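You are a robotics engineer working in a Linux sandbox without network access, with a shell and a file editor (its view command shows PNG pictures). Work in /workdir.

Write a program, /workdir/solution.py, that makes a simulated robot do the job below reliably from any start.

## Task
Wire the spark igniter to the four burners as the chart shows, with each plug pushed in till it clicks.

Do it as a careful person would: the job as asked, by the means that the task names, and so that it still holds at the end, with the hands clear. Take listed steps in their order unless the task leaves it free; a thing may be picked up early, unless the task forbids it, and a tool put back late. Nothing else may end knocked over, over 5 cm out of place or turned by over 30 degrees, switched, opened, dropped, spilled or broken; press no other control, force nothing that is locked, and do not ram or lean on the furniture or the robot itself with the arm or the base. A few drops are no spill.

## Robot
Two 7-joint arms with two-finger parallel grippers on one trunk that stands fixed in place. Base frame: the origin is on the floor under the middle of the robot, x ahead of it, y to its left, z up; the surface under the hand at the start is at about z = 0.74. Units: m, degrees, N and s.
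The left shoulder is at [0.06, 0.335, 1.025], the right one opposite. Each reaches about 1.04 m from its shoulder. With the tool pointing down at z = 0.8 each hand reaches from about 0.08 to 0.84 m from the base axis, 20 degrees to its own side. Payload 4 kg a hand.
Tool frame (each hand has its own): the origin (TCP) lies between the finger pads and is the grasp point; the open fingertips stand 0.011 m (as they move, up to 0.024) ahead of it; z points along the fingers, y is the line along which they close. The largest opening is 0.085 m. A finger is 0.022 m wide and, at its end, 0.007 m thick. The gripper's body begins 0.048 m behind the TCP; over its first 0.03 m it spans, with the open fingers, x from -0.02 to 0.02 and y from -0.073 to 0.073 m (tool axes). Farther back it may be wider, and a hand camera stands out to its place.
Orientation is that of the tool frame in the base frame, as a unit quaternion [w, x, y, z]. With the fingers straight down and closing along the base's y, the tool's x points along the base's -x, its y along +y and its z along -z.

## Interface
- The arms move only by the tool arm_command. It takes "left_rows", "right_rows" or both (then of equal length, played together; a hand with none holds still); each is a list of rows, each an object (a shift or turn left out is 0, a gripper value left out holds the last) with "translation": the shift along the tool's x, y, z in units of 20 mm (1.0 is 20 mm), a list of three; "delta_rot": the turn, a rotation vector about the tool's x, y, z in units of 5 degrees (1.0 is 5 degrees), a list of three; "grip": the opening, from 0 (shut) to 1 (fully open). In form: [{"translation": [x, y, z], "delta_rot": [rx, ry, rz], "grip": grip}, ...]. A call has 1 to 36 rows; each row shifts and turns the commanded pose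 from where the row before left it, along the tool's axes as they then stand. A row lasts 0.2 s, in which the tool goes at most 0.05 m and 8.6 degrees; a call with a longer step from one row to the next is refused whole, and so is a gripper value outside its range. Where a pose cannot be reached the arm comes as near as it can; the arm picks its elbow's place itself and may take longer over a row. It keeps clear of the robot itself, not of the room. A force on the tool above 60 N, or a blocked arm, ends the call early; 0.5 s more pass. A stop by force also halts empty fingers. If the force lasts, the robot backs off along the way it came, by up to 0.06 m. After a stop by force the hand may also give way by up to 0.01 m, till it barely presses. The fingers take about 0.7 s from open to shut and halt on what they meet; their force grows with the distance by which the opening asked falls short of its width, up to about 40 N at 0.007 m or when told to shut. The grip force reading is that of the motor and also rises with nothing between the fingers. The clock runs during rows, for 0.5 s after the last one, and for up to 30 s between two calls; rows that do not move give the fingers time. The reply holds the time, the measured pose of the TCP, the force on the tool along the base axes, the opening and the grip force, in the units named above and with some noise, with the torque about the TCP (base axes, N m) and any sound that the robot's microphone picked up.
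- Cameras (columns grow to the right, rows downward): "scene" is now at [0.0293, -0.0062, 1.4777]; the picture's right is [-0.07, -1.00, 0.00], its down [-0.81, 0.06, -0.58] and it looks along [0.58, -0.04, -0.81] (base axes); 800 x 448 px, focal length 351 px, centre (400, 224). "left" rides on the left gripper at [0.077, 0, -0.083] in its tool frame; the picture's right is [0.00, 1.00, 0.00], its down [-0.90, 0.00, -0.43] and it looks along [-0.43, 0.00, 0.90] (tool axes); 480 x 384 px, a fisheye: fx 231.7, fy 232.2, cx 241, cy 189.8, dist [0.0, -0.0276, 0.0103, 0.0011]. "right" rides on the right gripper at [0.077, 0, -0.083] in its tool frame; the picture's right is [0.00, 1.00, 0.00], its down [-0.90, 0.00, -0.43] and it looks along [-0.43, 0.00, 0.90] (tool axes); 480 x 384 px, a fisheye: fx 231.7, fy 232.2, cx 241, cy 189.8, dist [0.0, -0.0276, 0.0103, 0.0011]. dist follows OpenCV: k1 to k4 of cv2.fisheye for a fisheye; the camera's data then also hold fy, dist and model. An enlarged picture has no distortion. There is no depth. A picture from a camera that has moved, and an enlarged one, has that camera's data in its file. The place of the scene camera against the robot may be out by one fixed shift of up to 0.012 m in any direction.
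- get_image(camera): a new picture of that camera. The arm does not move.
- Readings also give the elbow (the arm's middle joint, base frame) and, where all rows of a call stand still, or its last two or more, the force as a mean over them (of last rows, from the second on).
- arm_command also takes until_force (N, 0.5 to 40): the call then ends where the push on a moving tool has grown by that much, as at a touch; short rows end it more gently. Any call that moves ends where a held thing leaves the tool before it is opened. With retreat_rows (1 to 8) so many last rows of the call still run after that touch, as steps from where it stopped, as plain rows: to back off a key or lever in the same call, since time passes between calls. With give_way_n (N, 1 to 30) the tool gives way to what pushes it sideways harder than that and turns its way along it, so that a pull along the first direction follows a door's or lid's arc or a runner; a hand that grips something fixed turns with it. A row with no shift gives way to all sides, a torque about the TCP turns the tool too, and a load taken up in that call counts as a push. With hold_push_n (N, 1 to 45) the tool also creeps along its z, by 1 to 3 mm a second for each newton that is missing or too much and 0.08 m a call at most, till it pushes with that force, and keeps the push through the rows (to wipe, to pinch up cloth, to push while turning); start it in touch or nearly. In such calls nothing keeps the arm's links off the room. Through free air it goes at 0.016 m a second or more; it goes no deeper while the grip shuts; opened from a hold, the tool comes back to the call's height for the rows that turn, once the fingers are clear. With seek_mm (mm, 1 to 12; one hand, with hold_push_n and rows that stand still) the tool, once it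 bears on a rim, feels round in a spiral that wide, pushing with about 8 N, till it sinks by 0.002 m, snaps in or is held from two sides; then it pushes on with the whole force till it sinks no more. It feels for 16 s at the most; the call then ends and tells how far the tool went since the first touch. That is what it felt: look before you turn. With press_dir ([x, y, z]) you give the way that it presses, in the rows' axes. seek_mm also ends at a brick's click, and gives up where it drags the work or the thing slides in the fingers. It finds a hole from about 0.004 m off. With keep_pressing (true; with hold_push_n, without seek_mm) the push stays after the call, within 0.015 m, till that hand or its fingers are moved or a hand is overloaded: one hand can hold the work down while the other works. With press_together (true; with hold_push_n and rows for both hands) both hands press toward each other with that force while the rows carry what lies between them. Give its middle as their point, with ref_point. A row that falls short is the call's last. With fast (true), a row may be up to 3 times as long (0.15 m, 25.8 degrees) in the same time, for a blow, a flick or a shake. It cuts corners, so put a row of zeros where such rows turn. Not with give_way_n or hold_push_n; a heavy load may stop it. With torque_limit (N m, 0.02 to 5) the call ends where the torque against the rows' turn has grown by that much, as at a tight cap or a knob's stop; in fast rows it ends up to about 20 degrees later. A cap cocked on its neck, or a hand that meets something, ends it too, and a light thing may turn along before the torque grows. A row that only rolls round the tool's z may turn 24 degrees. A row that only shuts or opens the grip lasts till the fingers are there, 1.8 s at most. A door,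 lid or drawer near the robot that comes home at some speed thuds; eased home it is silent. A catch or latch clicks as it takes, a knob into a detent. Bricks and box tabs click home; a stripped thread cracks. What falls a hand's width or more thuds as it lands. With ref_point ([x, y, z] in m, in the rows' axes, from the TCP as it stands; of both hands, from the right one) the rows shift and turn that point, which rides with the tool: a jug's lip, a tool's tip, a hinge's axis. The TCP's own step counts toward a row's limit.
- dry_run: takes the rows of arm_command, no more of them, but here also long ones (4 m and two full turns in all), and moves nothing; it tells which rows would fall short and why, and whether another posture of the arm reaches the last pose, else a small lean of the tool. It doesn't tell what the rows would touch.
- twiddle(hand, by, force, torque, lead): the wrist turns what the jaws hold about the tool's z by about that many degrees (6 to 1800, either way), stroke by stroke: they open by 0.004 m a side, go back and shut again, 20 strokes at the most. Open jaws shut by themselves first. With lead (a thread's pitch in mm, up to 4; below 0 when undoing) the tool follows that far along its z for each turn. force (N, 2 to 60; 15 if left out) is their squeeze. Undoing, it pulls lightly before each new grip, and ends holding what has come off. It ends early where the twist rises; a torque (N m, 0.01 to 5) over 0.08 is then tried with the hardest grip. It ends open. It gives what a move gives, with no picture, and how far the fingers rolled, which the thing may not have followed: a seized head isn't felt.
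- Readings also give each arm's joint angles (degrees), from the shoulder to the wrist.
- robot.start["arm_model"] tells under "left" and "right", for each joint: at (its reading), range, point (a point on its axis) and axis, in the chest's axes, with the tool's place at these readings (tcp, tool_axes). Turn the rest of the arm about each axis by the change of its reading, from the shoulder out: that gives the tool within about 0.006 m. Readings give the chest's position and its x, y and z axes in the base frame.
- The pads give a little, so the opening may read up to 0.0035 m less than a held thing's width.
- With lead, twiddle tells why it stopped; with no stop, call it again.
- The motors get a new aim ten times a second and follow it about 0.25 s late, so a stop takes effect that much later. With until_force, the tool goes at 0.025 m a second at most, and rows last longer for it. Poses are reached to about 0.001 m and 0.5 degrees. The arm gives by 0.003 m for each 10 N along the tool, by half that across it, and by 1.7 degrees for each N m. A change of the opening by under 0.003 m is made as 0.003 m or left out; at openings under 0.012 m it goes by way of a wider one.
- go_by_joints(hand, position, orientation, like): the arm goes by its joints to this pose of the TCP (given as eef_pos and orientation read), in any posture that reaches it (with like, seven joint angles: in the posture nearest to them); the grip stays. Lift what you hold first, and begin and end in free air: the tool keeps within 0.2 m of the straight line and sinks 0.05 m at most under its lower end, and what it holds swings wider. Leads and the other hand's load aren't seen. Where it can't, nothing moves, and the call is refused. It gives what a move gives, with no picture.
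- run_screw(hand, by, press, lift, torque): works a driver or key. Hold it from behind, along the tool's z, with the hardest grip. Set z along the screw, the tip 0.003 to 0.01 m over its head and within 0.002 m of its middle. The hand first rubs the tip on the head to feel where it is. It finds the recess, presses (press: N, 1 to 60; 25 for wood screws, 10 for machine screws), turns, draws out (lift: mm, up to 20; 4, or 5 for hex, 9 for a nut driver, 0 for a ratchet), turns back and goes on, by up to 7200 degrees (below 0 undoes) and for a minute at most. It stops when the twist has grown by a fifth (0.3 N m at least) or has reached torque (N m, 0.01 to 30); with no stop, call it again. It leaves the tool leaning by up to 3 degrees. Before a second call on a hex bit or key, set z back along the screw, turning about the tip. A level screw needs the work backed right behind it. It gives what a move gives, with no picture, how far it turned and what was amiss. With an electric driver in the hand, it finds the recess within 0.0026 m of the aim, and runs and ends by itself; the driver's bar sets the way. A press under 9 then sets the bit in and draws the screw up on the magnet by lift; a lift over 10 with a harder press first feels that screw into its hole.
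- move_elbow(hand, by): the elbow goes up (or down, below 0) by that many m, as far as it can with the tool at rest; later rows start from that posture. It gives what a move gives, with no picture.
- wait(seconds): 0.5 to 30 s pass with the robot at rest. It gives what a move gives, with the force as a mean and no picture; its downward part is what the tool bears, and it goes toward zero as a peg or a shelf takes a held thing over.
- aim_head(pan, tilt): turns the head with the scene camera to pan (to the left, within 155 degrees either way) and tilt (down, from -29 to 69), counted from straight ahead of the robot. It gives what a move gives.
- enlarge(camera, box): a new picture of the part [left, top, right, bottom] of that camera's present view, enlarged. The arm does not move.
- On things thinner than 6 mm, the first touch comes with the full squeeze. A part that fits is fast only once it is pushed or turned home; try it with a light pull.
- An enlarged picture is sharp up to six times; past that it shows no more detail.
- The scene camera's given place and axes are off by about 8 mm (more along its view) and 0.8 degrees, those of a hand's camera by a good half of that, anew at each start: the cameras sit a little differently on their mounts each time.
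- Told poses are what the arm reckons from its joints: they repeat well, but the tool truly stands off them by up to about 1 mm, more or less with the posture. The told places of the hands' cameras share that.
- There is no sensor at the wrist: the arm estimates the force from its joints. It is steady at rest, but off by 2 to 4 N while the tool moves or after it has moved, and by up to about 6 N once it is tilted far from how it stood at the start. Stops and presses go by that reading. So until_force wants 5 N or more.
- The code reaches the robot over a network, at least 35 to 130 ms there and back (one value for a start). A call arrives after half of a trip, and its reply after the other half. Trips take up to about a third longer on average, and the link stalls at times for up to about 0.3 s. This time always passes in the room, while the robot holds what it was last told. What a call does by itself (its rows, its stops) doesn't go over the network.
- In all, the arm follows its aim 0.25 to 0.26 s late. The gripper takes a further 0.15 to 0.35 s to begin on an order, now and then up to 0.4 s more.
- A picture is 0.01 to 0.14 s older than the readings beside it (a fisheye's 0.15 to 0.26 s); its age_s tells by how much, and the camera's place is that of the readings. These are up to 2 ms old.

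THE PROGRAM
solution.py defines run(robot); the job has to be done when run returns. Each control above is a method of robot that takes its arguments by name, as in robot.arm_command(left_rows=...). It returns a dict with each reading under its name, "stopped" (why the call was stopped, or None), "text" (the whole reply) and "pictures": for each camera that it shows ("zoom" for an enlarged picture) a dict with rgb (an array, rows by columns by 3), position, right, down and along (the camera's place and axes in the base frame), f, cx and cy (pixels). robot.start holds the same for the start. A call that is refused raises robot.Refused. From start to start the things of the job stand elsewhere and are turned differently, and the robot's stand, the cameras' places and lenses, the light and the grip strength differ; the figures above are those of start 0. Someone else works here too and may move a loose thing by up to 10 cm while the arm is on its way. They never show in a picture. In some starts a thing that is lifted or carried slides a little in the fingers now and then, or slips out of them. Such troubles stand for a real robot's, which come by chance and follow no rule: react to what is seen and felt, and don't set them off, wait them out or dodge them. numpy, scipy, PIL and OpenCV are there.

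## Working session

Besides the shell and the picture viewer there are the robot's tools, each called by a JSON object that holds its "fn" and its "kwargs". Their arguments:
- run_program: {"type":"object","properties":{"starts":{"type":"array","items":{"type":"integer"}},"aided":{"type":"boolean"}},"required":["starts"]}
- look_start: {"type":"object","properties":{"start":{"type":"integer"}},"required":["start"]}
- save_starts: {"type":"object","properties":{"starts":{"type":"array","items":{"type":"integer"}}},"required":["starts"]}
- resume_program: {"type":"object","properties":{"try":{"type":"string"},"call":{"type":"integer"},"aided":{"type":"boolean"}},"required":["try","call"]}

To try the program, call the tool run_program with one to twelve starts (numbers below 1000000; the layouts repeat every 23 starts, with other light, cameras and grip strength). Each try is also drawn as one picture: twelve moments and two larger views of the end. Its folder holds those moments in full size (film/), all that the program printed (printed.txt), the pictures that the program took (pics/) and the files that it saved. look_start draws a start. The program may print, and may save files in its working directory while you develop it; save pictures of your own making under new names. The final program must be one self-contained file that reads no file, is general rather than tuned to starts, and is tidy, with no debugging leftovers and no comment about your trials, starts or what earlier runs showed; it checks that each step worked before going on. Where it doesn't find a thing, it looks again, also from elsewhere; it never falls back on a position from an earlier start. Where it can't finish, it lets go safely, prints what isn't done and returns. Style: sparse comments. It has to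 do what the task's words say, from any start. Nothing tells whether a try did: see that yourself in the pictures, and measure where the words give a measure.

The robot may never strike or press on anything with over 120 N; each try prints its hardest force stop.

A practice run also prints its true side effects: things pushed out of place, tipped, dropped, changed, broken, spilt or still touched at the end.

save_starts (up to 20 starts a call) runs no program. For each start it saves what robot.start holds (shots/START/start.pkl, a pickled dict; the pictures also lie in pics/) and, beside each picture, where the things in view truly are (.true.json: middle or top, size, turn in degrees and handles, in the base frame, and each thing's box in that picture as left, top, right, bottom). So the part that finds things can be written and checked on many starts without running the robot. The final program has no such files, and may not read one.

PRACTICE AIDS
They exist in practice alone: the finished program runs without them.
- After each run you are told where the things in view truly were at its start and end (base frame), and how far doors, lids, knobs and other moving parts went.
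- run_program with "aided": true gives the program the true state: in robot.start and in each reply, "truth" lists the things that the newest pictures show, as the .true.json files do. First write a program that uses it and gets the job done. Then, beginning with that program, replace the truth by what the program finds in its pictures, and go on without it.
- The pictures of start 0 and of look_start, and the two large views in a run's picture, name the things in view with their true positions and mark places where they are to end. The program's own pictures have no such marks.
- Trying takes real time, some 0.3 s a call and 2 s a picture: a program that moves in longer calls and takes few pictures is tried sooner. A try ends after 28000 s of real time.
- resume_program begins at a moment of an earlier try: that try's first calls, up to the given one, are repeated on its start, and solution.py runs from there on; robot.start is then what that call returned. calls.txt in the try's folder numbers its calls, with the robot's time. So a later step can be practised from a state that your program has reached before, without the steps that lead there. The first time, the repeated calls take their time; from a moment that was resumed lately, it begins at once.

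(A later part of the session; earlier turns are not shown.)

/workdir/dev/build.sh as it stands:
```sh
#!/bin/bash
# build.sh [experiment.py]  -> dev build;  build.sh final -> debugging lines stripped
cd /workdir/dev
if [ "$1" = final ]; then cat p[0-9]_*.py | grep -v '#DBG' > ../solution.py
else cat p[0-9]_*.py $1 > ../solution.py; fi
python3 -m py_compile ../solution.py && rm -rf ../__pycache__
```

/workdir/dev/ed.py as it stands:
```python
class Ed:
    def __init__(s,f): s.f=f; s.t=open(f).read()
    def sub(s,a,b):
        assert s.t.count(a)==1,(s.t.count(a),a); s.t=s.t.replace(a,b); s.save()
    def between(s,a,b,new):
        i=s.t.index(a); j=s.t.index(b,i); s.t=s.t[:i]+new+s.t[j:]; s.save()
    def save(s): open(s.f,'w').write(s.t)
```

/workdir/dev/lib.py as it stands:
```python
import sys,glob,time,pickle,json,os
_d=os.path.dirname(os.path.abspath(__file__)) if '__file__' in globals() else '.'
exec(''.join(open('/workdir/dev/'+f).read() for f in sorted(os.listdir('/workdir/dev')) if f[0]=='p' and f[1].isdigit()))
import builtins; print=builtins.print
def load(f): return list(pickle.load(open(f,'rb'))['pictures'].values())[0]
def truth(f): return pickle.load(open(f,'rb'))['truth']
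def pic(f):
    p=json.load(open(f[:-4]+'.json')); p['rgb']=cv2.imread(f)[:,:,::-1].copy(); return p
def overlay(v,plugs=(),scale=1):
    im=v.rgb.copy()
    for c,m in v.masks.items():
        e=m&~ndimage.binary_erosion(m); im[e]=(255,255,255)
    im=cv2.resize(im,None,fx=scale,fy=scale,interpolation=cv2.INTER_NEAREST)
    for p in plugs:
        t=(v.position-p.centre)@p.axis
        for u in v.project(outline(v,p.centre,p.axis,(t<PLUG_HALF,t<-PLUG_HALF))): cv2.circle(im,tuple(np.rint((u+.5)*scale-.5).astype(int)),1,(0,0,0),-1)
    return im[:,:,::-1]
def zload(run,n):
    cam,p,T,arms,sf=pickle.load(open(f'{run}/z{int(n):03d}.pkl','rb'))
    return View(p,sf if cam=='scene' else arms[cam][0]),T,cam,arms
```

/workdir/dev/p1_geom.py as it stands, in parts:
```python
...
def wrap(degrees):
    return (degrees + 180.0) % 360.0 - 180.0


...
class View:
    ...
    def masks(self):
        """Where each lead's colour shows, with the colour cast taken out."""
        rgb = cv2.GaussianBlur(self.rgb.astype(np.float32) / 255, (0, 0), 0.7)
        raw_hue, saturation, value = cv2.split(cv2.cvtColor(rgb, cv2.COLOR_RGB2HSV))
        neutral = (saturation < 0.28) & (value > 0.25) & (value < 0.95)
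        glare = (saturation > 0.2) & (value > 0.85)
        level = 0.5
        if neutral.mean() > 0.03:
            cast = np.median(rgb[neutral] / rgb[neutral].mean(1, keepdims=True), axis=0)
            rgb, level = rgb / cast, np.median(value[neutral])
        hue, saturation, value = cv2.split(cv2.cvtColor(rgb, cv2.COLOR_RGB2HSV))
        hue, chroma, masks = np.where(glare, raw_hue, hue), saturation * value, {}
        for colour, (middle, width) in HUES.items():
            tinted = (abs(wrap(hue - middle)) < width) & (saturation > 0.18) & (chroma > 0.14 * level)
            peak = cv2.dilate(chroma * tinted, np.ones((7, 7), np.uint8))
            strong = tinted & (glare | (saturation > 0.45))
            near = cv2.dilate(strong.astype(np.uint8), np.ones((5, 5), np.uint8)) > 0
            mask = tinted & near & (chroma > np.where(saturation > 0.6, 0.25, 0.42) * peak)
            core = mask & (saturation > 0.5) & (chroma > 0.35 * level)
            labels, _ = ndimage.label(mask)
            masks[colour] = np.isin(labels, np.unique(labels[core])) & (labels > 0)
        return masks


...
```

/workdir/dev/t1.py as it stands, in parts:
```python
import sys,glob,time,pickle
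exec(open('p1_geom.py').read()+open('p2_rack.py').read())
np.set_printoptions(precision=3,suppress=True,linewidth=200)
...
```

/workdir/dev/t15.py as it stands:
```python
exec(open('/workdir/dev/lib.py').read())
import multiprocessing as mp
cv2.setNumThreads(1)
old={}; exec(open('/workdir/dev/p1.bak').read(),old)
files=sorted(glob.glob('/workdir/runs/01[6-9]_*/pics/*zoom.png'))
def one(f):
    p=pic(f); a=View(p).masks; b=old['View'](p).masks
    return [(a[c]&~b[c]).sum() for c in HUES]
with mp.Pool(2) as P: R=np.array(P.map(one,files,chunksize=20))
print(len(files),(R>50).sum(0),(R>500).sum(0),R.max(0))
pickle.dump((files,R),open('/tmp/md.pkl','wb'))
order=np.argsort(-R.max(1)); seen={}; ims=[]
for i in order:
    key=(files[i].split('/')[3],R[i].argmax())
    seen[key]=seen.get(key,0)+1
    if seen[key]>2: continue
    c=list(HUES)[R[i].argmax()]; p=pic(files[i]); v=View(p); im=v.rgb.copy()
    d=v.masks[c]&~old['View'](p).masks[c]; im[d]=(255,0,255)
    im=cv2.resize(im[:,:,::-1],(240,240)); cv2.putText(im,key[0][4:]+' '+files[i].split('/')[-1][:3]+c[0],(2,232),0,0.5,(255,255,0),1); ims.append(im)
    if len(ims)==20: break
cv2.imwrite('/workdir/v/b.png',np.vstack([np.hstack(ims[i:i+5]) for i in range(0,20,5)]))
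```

View /workdir/v/b.png

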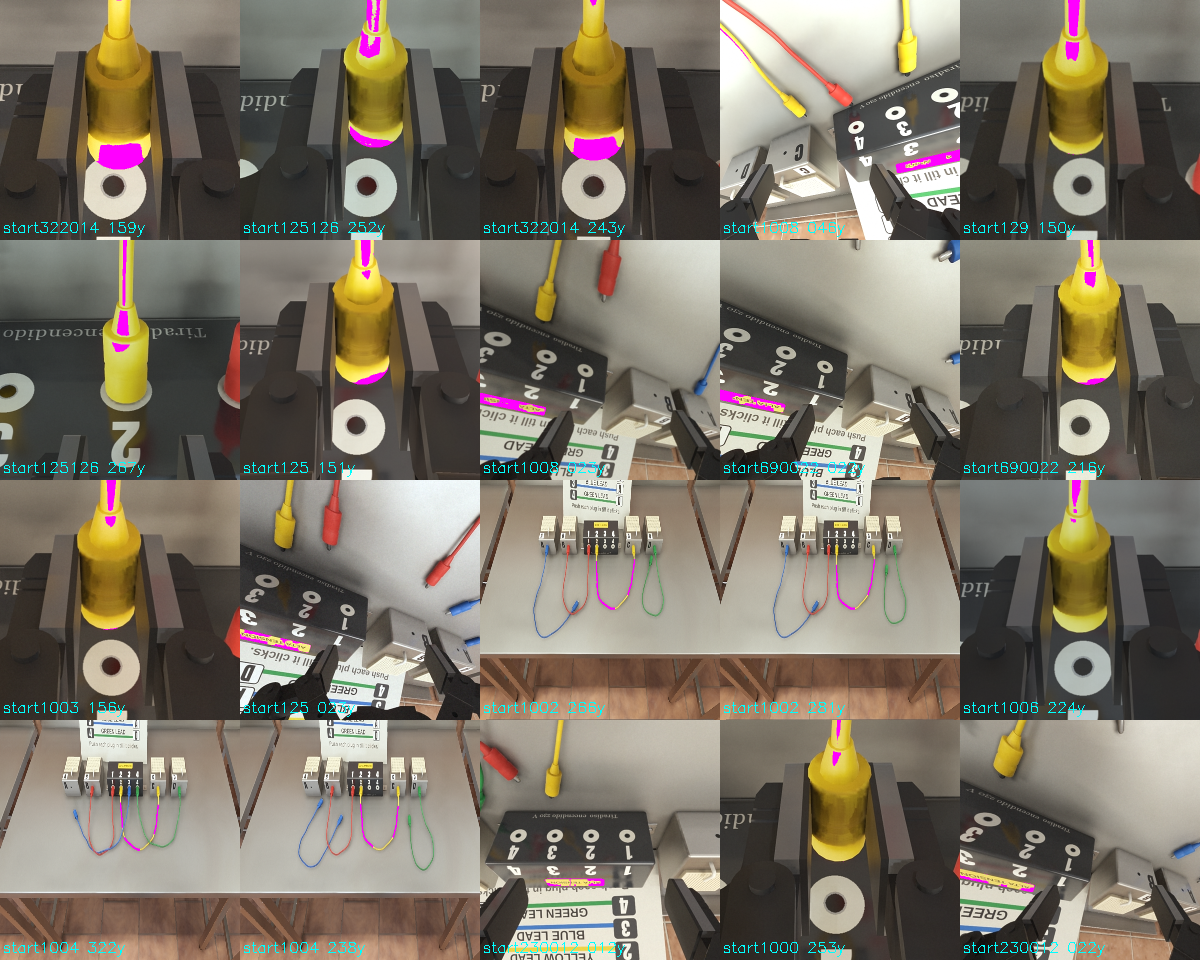

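```bash
cd /workdir/dev; python3 - <<'E'
from ed import Ed
e=Ed('p1_geom.py')
e.sub("""        hue, chroma, masks = np.where(glare, raw_hue, hue), saturation * value, {}
""","""        hues, chroma, masks = np.array([hue, np.where(glare, raw_hue, hue)]), saturation * value, {}
""")
e.sub("tinted = (abs(wrap(hue - middle)) < width) &","tinted = (abs(wrap(hues - middle)).min(0) < width) &")
e.sub('''"""Where each lead's colour shows, with the colour cast taken out."""''','''"""Where each lead's colour shows, with the colour cast taken out and with its paler glare."""''')
E
sed -n '/def masks/,/return masks/p' p1_geom.py; cd ..; python3 dev/t15.py; cd dev; ./build.sh final; awk 'length>120' ../solution.py; cp ../solution.py final_v2.py
```

```text
    def masks(self):
        """Where each lead's colour shows, with the colour cast taken out and with its paler glare."""
        rgb = cv2.GaussianBlur(self.rgb.astype(np.float32) / 255, (0, 0), 0.7)
        raw_hue, saturation, value = cv2.split(cv2.cvtColor(rgb, cv2.COLOR_RGB2HSV))
        neutral = (saturation < 0.28) & (value > 0.25) & (value < 0.95)
        glare = (saturation > 0.2) & (value > 0.85)
        level = 0.5
        if neutral.mean() > 0.03:
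            cast = np.median(rgb[neutral] / rgb[neutral].mean(1, keepdims=True), axis=0)
            rgb, level = rgb / cast, np.median(value[neutral])
        hue, saturation, value = cv2.split(cv2.cvtColor(rgb, cv2.COLOR_RGB2HSV))
        hues, chroma, masks = np.array([hue, np.where(glare, raw_hue, hue)]), saturation * value, {}
        for colour, (middle, width) in HUES.items():
            tinted = (abs(wrap(hues - middle)).min(0) < width) & (saturation > 0.18) & (chroma > 0.14 * level)
            peak = cv2.dilate(chroma * tinted, np.ones((7, 7), np.uint8))
            strong = tinted & (glare | (saturation > 0.45))
            near = cv2.dilate(strong.astype(np.uint8), np.ones((5, 5), np.uint8)) > 0
            mask = tinted & near & (chroma > np.where(saturation > 0.6, 0.25, 0.42) * peak)
            core = mask & (saturation > 0.5) & (chroma > 0.35 * level)
            labels, _ = ndimage.label(mask)
            masks[colour] = np.isin(labels, np.unique(labels[core])) & (labels > 0)
        return masks
2792 [  4 200   1   0] [ 0 68  0  0] [  87 4452   76    6]
```

{"fn": "run_program", "kwargs": {"starts": [322014,700001,711113,722225,733337,744449,755561,766673,777785,788897,800009,811121]}}

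```text
start 322014: the program ran to its end; ended at 424 s after 327 calls; force stops 0; side effects: none; picture: runs/020_start322014/film.png
truly, at the start (base frame, m): red ignition lead middle [0.37, 0.071, 0.743]; red plug middle [0.488, -0.014, 0.748], turned -97.0 degrees; red plug middle [0.505, 0.125, 0.748], turned -97.0 degrees; yellow ignition lead middle [0.381, -0.08, 0.743]; yellow plug middle [0.525, -0.058, 0.748], turned -110.0 degrees; yellow plug middle [0.477, -0.19, 0.748], turned -110.0 degrees; blue ignition lead middle [0.431, 0.277, 0.743]; blue plug middle [0.565, 0.219, 0.748], turned -84.0 degrees; blue plug middle [0.551, 0.359, 0.748], turned -84.0 degrees; green ignition lead middle [0.403, -0.34, 0.743]; green plug middle [0.54, -0.292, 0.748], turned -99.0 degrees; green plug middle [0.517, -0.43, 0.748], turned -99.0 degrees; wiring chart middle [0.857, -0.107, 0.873], turned -92.0 degrees
truly, at the end (base frame, m): red ignition lead middle [0.46, 0.074, 0.759]; red plug middle [0.585, 0.019, 0.785], turned -90.0 degrees; red plug middle [0.585, 0.135, 0.785], turned -90.0 degrees; yellow ignition lead middle [0.465, -0.131, 0.758]; yellow plug middle [0.585, -0.027, 0.784], turned -90.0 degrees; yellow plug middle [0.584, -0.235, 0.784], turned -90.0 degrees; blue ignition lead middle [0.485, 0.091, 0.768]; blue plug middle [0.585, -0.073, 0.785], turned -91.0 degrees; blue plug middle [0.585, 0.255, 0.785], turned -90.0 degrees; green ignition lead middle [0.467, -0.238, 0.761]; green plug middle [0.585, -0.119, 0.784], turned -90.0 degrees; green plug middle [0.585, -0.355, 0.785], turned -90.0 degrees
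all four leads are in

start 700001: the program ran to its end; ended at 468 s after 340 calls; force stops 0; side effects: none; picture: runs/020_start700001/film.png
truly, at the start (base frame, m): red ignition lead middle [0.42, -0.054, 0.743]; red plug middle [0.572, -0.074, 0.748], turned -70.0 degrees; red plug middle [0.505, 0.053, 0.748], turned -78.0 degrees; yellow ignition lead middle [0.433, -0.066, 0.744]; yellow plug middle [0.563, 0.005, 0.748], turned -92.0 degrees; yellow plug middle [0.556, -0.137, 0.748], turned -84.0 degrees; blue ignition lead middle [0.431, 0.264, 0.743]; blue plug middle [0.575, 0.286, 0.748], turned -53.0 degrees; blue plug middle [0.49, 0.397, 0.748], turned -53.0 degrees; green ignition lead middle [0.355, -0.315, 0.743]; green plug middle [0.483, -0.245, 0.748], turned -90.0 degrees; green plug middle [0.483, -0.385, 0.748], turned -90.0 degrees
truly, at the end (base frame, m): red ignition lead middle [0.462, 0.11, 0.76]; red plug middle [0.585, 0.069, 0.784], turned -90.0 degrees; red plug middle [0.585, 0.185, 0.785], turned -90.0 degrees; yellow ignition lead middle [0.47, -0.058, 0.759]; yellow plug middle [0.585, 0.023, 0.784], turned -91.0 degrees; yellow plug middle [0.584, -0.185, 0.784], turned -91.0 degrees; blue ignition lead middle [0.485, 0.141, 0.768]; blue plug middle [0.585, -0.023, 0.785], turned -90.0 degrees; blue plug middle [0.585, 0.305, 0.785], turned -90.0 degrees; green ignition lead middle [0.468, -0.188, 0.76]; green plug middle [0.585, -0.069, 0.784], turned -90.0 degrees; green plug middle [0.585, -0.305, 0.785], turned -90.0 degrees
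moving the blue plug to a free place
all four leads are in

start 711113: the program ran to its end; ended at 448 s after 326 calls; force stops 0; side effects: none; picture: runs/020_start711113/film.png
truly, at the start (base frame, m): red ignition lead middle [0.478, -0.073, 0.744]; red plug middle [0.621, -0.086, 0.748], turned -67.0 degrees; red plug middle [0.567, 0.044, 0.748], turned -64.0 degrees; yellow ignition lead middle [0.436, -0.079, 0.743]; yellow plug middle [0.562, -0.011, 0.748], turned -91.0 degrees; yellow plug middle [0.563, -0.152, 0.748], turned -89.0 degrees; blue ignition lead middle [0.469, 0.261, 0.743]; blue plug middle [0.539, 0.134, 0.748], turned -122.0 degrees; blue plug middle [0.614, 0.252, 0.748], turned -122.0 degrees; green ignition lead middle [0.503, -0.295, 0.743]; green plug middle [0.605, -0.191, 0.748], turned -73.0 degrees; green plug middle [0.645, -0.326, 0.748], turned -73.0 degrees
truly, at the end (base frame, m): red ignition lead middle [0.56, 0.125, 0.76]; red plug middle [0.685, 0.069, 0.784], turned -90.0 degrees; red plug middle [0.685, 0.185, 0.785], turned -90.0 degrees; yellow ignition lead middle [0.565, -0.086, 0.759]; yellow plug middle [0.685, 0.023, 0.785], turned -90.0 degrees; yellow plug middle [0.685, -0.185, 0.785], turned -90.0 degrees; blue ignition lead middle [0.587, 0.14, 0.763]; blue plug middle [0.685, -0.023, 0.784], turned -90.0 degrees; blue plug middle [0.685, 0.305, 0.785], turned -90.0 degrees; green ignition lead middle [0.568, -0.185, 0.761]; green plug middle [0.685, -0.069, 0.785], turned -90.0 degrees; green plug middle [0.685, -0.305, 0.785], turned -91.0 degrees
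all four leads are in

start 722225: the program ran to its end; ended at 470 s after 339 calls; force stops 0; side effects: none; picture: runs/020_start722225/film.png
truly, at the start (base frame, m): red ignition lead middle [0.457, 0.015, 0.744]; red plug middle [0.554, -0.089, 0.748], turned -107.0 degrees; red plug middle [0.601, 0.041, 0.748], turned -107.0 degrees; yellow ignition lead middle [0.394, -0.092, 0.743]; yellow plug middle [0.506, 0.004, 0.748], turned -75.0 degrees; yellow plug middle [0.531, -0.133, 0.748], turned -80.0 degrees; blue ignition lead middle [0.348, 0.112, 0.743]; blue plug middle [0.493, 0.113, 0.748], turned -60.0 degrees; blue plug middle [0.425, 0.235, 0.748], turned -61.0 degrees; green ignition lead middle [0.452, -0.21, 0.743]; green plug middle [0.608, -0.194, 0.748], turned -123.0 degrees; green plug middle [0.531, -0.311, 0.748], turned -123.0 degrees
truly, at the end (base frame, m): red ignition lead middle [0.509, 0.129, 0.761]; red plug middle [0.635, 0.069, 0.784], turned -90.0 degrees; red plug middle [0.635, 0.185, 0.784], turned -90.0 degrees; yellow ignition lead middle [0.515, -0.078, 0.758]; yellow plug middle [0.635, 0.023, 0.784], turned -90.0 degrees; yellow plug middle [0.634, -0.185, 0.784], turned -90.0 degrees; blue ignition lead middle [0.537, 0.14, 0.76]; blue plug middle [0.635, -0.023, 0.784], turned -90.0 degrees; blue plug middle [0.635, 0.305, 0.785], turned -89.0 degrees; green ignition lead middle [0.521, -0.206, 0.762]; green plug middle [0.635, -0.069, 0.784], turned -90.0 degrees; green plug middle [0.635, -0.305, 0.785], turned -91.0 degrees
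moving the yellow plug to a free place
all four leads are in

start 733337: the program ran to its end; ended at 440 s after 339 calls; force stops 0; side effects: none; picture: runs/020_start733337/film.png
truly, at the start (base frame, m): red ignition lead middle [0.425, 0.178, 0.743]; red plug middle [0.534, 0.083, 0.748], turned -102.0 degrees; red plug middle [0.564, 0.219, 0.748], turned -102.0 degrees; yellow ignition lead middle [0.407, -0.038, 0.743]; yellow plug middle [0.531, 0.037, 0.748], turned -88.0 degrees; yellow plug middle [0.537, -0.103, 0.748], turned -88.0 degrees; blue ignition lead middle [0.499, 0.448, 0.743]; blue plug middle [0.591, 0.335, 0.748], turned -112.0 degrees; blue plug middle [0.644, 0.465, 0.748], turned -112.0 degrees; green ignition lead middle [0.448, -0.1, 0.744]; green plug middle [0.584, -0.046, 0.748], turned -98.0 degrees; green plug middle [0.564, -0.186, 0.748], turned -98.0 degrees
truly, at the end (base frame, m): red ignition lead middle [0.51, 0.175, 0.76]; red plug middle [0.635, 0.119, 0.785], turned -90.0 degrees; red plug middle [0.635, 0.235, 0.785], turned -90.0 degrees; yellow ignition lead middle [0.515, -0.033, 0.759]; yellow plug middle [0.635, 0.073, 0.785], turned -90.0 degrees; yellow plug middle [0.635, -0.135, 0.784], turned -90.0 degrees; blue ignition lead middle [0.536, 0.192, 0.768]; blue plug middle [0.635, 0.027, 0.785], turned -91.0 degrees; blue plug middle [0.635, 0.355, 0.784], turned -90.0 degrees; green ignition lead middle [0.517, -0.135, 0.761]; green plug middle [0.635, -0.019, 0.785], turned -90.0 degrees; green plug middle [0.634, -0.255, 0.784], turned -90.0 degrees
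moving the blue plug to a free place
all four leads are in

start 744449: the program ran to its end; ended at 495 s after 351 calls; force stops 0; side effects: none; picture: runs/020_start744449/film.png
truly, at the start (base frame, m): red ignition lead middle [0.461, 0.093, 0.745]; red plug middle [0.595, 0.026, 0.748], turned -89.0 degrees; red plug middle [0.58, 0.162, 0.748], turned -92.0 degrees; yellow ignition lead middle [0.497, -0.115, 0.743]; yellow plug middle [0.616, -0.032, 0.748], turned -84.0 degrees; yellow plug middle [0.631, -0.171, 0.748], turned -84.0 degrees; blue ignition lead middle [0.481, 0.244, 0.744]; blue plug middle [0.623, 0.26, 0.748], turned -58.0 degrees; blue plug middle [0.546, 0.375, 0.748], turned -54.0 degrees; green ignition lead middle [0.595, -0.336, 0.743]; green plug middle [0.713, -0.25, 0.748], turned -83.0 degrees; green plug middle [0.73, -0.389, 0.748], turned -83.0 degrees
truly, at the end (base frame, m): red ignition lead middle [0.56, 0.125, 0.76]; red plug middle [0.685, 0.069, 0.785], turned -90.0 degrees; red plug middle [0.685, 0.185, 0.785], turned -90.0 degrees; yellow ignition lead middle [0.565, -0.082, 0.759]; yellow plug middle [0.685, 0.023, 0.784], turned -90.0 degrees; yellow plug middle [0.685, -0.185, 0.784], turned -90.0 degrees; blue ignition lead middle [0.587, 0.14, 0.764]; blue plug middle [0.685, -0.023, 0.785], turned -91.0 degrees; blue plug middle [0.685, 0.305, 0.785], turned -90.0 degrees; green ignition lead middle [0.567, -0.188, 0.761]; green plug middle [0.685, -0.069, 0.785], turned -90.0 degrees; green plug middle [0.685, -0.305, 0.784], turned -90.0 degrees
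moving the green plug to a free place
moving the green plug to a free place
all four leads are in

start 755561: the program ran to its end; ended at 469 s after 333 calls; force stops 0; side effects: none; picture: runs/020_start755561/film.png
truly, at the start (base frame, m): red ignition lead middle [0.456, 0.005, 0.743]; red plug middle [0.558, -0.099, 0.748], turned -107.0 degrees; red plug middle [0.598, 0.035, 0.748], turned -107.0 degrees; yellow ignition lead middle [0.543, -0.137, 0.744]; yellow plug middle [0.614, -0.014, 0.748], turned -60.0 degrees; yellow plug middle [0.684, -0.136, 0.748], turned -60.0 degrees; blue ignition lead middle [0.388, 0.2, 0.742]; blue plug middle [0.512, 0.126, 0.748], turned -92.0 degrees; blue plug middle [0.518, 0.264, 0.748], turned -92.0 degrees; green ignition lead middle [0.424, -0.337, 0.743]; green plug middle [0.506, -0.216, 0.748], turned -63.0 degrees; green plug middle [0.57, -0.341, 0.748], turned -63.0 degrees
truly, at the end (base frame, m): red ignition lead middle [0.561, 0.115, 0.761]; red plug middle [0.685, 0.069, 0.785], turned -90.0 degrees; red plug middle [0.685, 0.185, 0.785], turned -90.0 degrees; yellow ignition lead middle [0.574, -0.056, 0.76]; yellow plug middle [0.685, 0.023, 0.784], turned -90.0 degrees; yellow plug middle [0.685, -0.185, 0.784], turned -90.0 degrees; blue ignition lead middle [0.588, 0.144, 0.762]; blue plug middle [0.685, -0.023, 0.785], turned -91.0 degrees; blue plug middle [0.685, 0.305, 0.785], turned -90.0 degrees; green ignition lead middle [0.568, -0.186, 0.76]; green plug middle [0.685, -0.069, 0.785], turned -90.0 degrees; green plug middle [0.685, -0.305, 0.785], turned -90.0 degrees
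moving the yellow plug to a free place
all four leads are in

start 766673: the program ran to its end; ended at 442 s after 326 calls; force stops 0; side effects: none; picture: runs/020_start766673/film.png
truly, at the start (base frame, m): red ignition lead middle [0.37, 0.071, 0.743]; red plug middle [0.488, -0.014, 0.748], turned -97.0 degrees; red plug middle [0.505, 0.125, 0.748], turned -97.0 degrees; yellow ignition lead middle [0.381, -0.08, 0.743]; yellow plug middle [0.525, -0.058, 0.748], turned -110.0 degrees; yellow plug middle [0.477, -0.19, 0.748], turned -110.0 degrees; blue ignition lead middle [0.431, 0.277, 0.743]; blue plug middle [0.565, 0.219, 0.748], turned -84.0 degrees; blue plug middle [0.551, 0.359, 0.748], turned -84.0 degrees; green ignition lead middle [0.403, -0.34, 0.743]; green plug middle [0.54, -0.292, 0.748], turned -99.0 degrees; green plug middle [0.517, -0.43, 0.748], turned -99.0 degrees
truly, at the end (base frame, m): red ignition lead middle [0.46, 0.074, 0.759]; red plug middle [0.584, 0.019, 0.784], turned -90.0 degrees; red plug middle [0.585, 0.135, 0.784], turned -90.0 degrees; yellow ignition lead middle [0.464, -0.13, 0.758]; yellow plug middle [0.584, -0.027, 0.784], turned -90.0 degrees; yellow plug middle [0.584, -0.235, 0.784], turned -90.0 degrees; blue ignition lead middle [0.485, 0.091, 0.767]; blue plug middle [0.585, -0.073, 0.785], turned -91.0 degrees; blue plug middle [0.585, 0.255, 0.785], turned -90.0 degrees; green ignition lead middle [0.467, -0.238, 0.761]; green plug middle [0.585, -0.119, 0.785], turned -90.0 degrees; green plug middle [0.584, -0.355, 0.784], turned -90.0 degrees
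all four leads are in

start 777785: the program ran to its end; ended at 448 s after 328 calls; force stops 0; side effects: none; picture: runs/020_start777785/film.png
truly, at the start (base frame, m): red ignition lead middle [0.406, -0.002, 0.743]; red plug middle [0.475, -0.129, 0.748], turned -123.0 degrees; red plug middle [0.553, -0.012, 0.748], turned -122.0 degrees; yellow ignition lead middle [0.321, -0.105, 0.744]; yellow plug middle [0.458, -0.053, 0.748], turned -93.0 degrees; yellow plug middle [0.438, -0.188, 0.748], turned -99.0 degrees; blue ignition lead middle [0.373, 0.296, 0.743]; blue plug middle [0.493, 0.213, 0.748], turned -96.0 degrees; blue plug middle [0.507, 0.353, 0.748], turned -96.0 degrees; green ignition lead middle [0.406, -0.393, 0.743]; green plug middle [0.524, -0.308, 0.748], turned -83.0 degrees; green plug middle [0.54, -0.447, 0.748], turned -83.0 degrees
truly, at the end (base frame, m): red ignition lead middle [0.463, 0.056, 0.76]; red plug middle [0.585, 0.019, 0.785], turned -89.0 degrees; red plug middle [0.585, 0.135, 0.784], turned -90.0 degrees; yellow ignition lead middle [0.469, -0.11, 0.759]; yellow plug middle [0.585, -0.027, 0.785], turned -90.0 degrees; yellow plug middle [0.584, -0.235, 0.784], turned -90.0 degrees; blue ignition lead middle [0.485, 0.09, 0.769]; blue plug middle [0.585, -0.073, 0.785], turned -91.0 degrees; blue plug middle [0.585, 0.255, 0.785], turned -90.0 degrees; green ignition lead middle [0.468, -0.236, 0.76]; green plug middle [0.585, -0.119, 0.785], turned -90.0 degrees; green plug middle [0.585, -0.355, 0.785], turned -90.0 degrees
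all four leads are in

start 788897: the program ran to its end; ended at 456 s after 325 calls; force stops 0; side effects: none; picture: runs/020_start788897/film.png
truly, at the start (base frame, m): red ignition lead middle [0.432, -0.158, 0.743]; red plug middle [0.569, -0.205, 0.748], turned -80.0 degrees; red plug middle [0.545, -0.067, 0.748], turned -80.0 degrees; yellow ignition lead middle [0.371, -0.071, 0.744]; yellow plug middle [0.495, 0.003, 0.748], turned -88.0 degrees; yellow plug middle [0.501, -0.136, 0.748], turned -89.0 degrees; blue ignition lead middle [0.444, 0.286, 0.743]; blue plug middle [0.497, 0.151, 0.748], turned -130.0 degrees; blue plug middle [0.587, 0.258, 0.748], turned -130.0 degrees; green ignition lead middle [0.461, -0.389, 0.743]; green plug middle [0.571, -0.294, 0.748], turned -78.0 degrees; green plug middle [0.601, -0.43, 0.748], turned -78.0 degrees
truly, at the end (base frame, m): red ignition lead middle [0.535, -0.034, 0.764]; red plug middle [0.635, -0.031, 0.785], turned -89.0 degrees; red plug middle [0.635, 0.085, 0.785], turned -89.0 degrees; yellow ignition lead middle [0.533, -0.138, 0.762]; yellow plug middle [0.635, -0.077, 0.785], turned -91.0 degrees; yellow plug middle [0.634, -0.285, 0.784], turned -91.0 degrees; blue ignition lead middle [0.537, 0.04, 0.763]; blue plug middle [0.635, -0.123, 0.785], turned -90.0 degrees; blue plug middle [0.635, 0.205, 0.784], turned -90.0 degrees; green ignition lead middle [0.518, -0.288, 0.759]; green plug middle [0.635, -0.169, 0.785], turned -90.0 degrees; green plug middle [0.635, -0.405, 0.785], turned -90.0 degrees
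all four leads are in

start 800009: the program ran to its end; ended at 479 s after 341 calls; force stops 0; side effects: none; picture: runs/020_start800009/film.png
truly, at the start (base frame, m): red ignition lead middle [0.499, 0.109, 0.743]; red plug middle [0.646, 0.035, 0.748], turned -93.0 degrees; red plug middle [0.603, 0.159, 0.748], turned -106.0 degrees; yellow ignition lead middle [0.417, -0.037, 0.743]; yellow plug middle [0.508, 0.076, 0.748], turned -67.0 degrees; yellow plug middle [0.561, -0.053, 0.748], turned -67.0 degrees; blue ignition lead middle [0.52, 0.236, 0.744]; blue plug middle [0.662, 0.246, 0.748], turned -57.0 degrees; blue plug middle [0.593, 0.365, 0.748], turned -57.0 degrees; green ignition lead middle [0.421, -0.21, 0.743]; green plug middle [0.543, -0.131, 0.748], turned -86.0 degrees; green plug middle [0.553, -0.271, 0.748], turned -86.0 degrees
truly, at the end (base frame, m): red ignition lead middle [0.594, 0.086, 0.767]; red plug middle [0.685, 0.069, 0.785], turned -90.0 degrees; red plug middle [0.684, 0.184, 0.785], turned -88.0 degrees; yellow ignition lead middle [0.565, -0.083, 0.759]; yellow plug middle [0.685, 0.023, 0.785], turned -90.0 degrees; yellow plug middle [0.684, -0.185, 0.784], turned -91.0 degrees; blue ignition lead middle [0.591, 0.15, 0.772]; blue plug middle [0.685, -0.023, 0.785], turned -91.0 degrees; blue plug middle [0.685, 0.305, 0.785], turned -90.0 degrees; green ignition lead middle [0.568, -0.189, 0.76]; green plug middle [0.685, -0.069, 0.785], turned -90.0 degrees; green plug middle [0.685, -0.305, 0.785], turned -90.0 degrees
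moving the blue plug to a free place
all four leads are in

start 811121: the program ran to its end; ended at 460 s after 331 calls; force stops 0; side effects: none; picture: runs/020_start811121/film.png
truly, at the start (base frame, m): red ignition lead middle [0.342, 0.076, 0.745]; red plug middle [0.454, -0.018, 0.749], turned -102.0 degrees; red plug middle [0.481, 0.119, 0.748], turned -101.0 degrees; yellow ignition lead middle [0.428, -0.044, 0.744]; yellow plug middle [0.538, 0.051, 0.748], turned -79.0 degrees; yellow plug middle [0.566, -0.088, 0.748], turned -79.0 degrees; blue ignition lead middle [0.409, 0.245, 0.743]; blue plug middle [0.543, 0.189, 0.748], turned -84.0 degrees; blue plug middle [0.528, 0.328, 0.748], turned -84.0 degrees; green ignition lead middle [0.306, -0.07, 0.743]; green plug middle [0.451, -0.07, 0.748], turned -116.0 degrees; green plug middle [0.384, -0.193, 0.748], turned -119.0 degrees
truly, at the end (base frame, m): red ignition lead middle [0.459, 0.175, 0.759]; red plug middle [0.584, 0.119, 0.784], turned -89.0 degrees; red plug middle [0.585, 0.235, 0.784], turned -90.0 degrees; yellow ignition lead middle [0.464, -0.032, 0.759]; yellow plug middle [0.585, 0.073, 0.785], turned -90.0 degrees; yellow plug middle [0.585, -0.135, 0.784], turned -90.0 degrees; blue ignition lead middle [0.487, 0.191, 0.763]; blue plug middle [0.585, 0.027, 0.785], turned -90.0 degrees; blue plug middle [0.585, 0.355, 0.785], turned -89.0 degrees; green ignition lead middle [0.468, -0.136, 0.76]; green plug middle [0.585, -0.019, 0.785], turned -90.0 degrees; green plug middle [0.585, -0.255, 0.785], turned -90.0 degrees
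all four leads are in
```

```bash
cd /workdir; cmp solution.py dev/final_v2.py && cmp solution.py runs/020_start811121/solution.py && echo "tested file is final"; grep -nE 'DBG|open\(|pickle|truth|imread' solution.py; grep -h '^import\|^from' solution.py; grep -l 'again' runs/020_*/printed.txt | wc -l
```

```text
tested file is final
import itertools
import re
from functools import cached_property
import cv2
import numpy as np
from scipy import ndimage
from scipy.optimize import least_squares, linear_sum_assignment
from scipy.spatial.transform import Rotation
0
```

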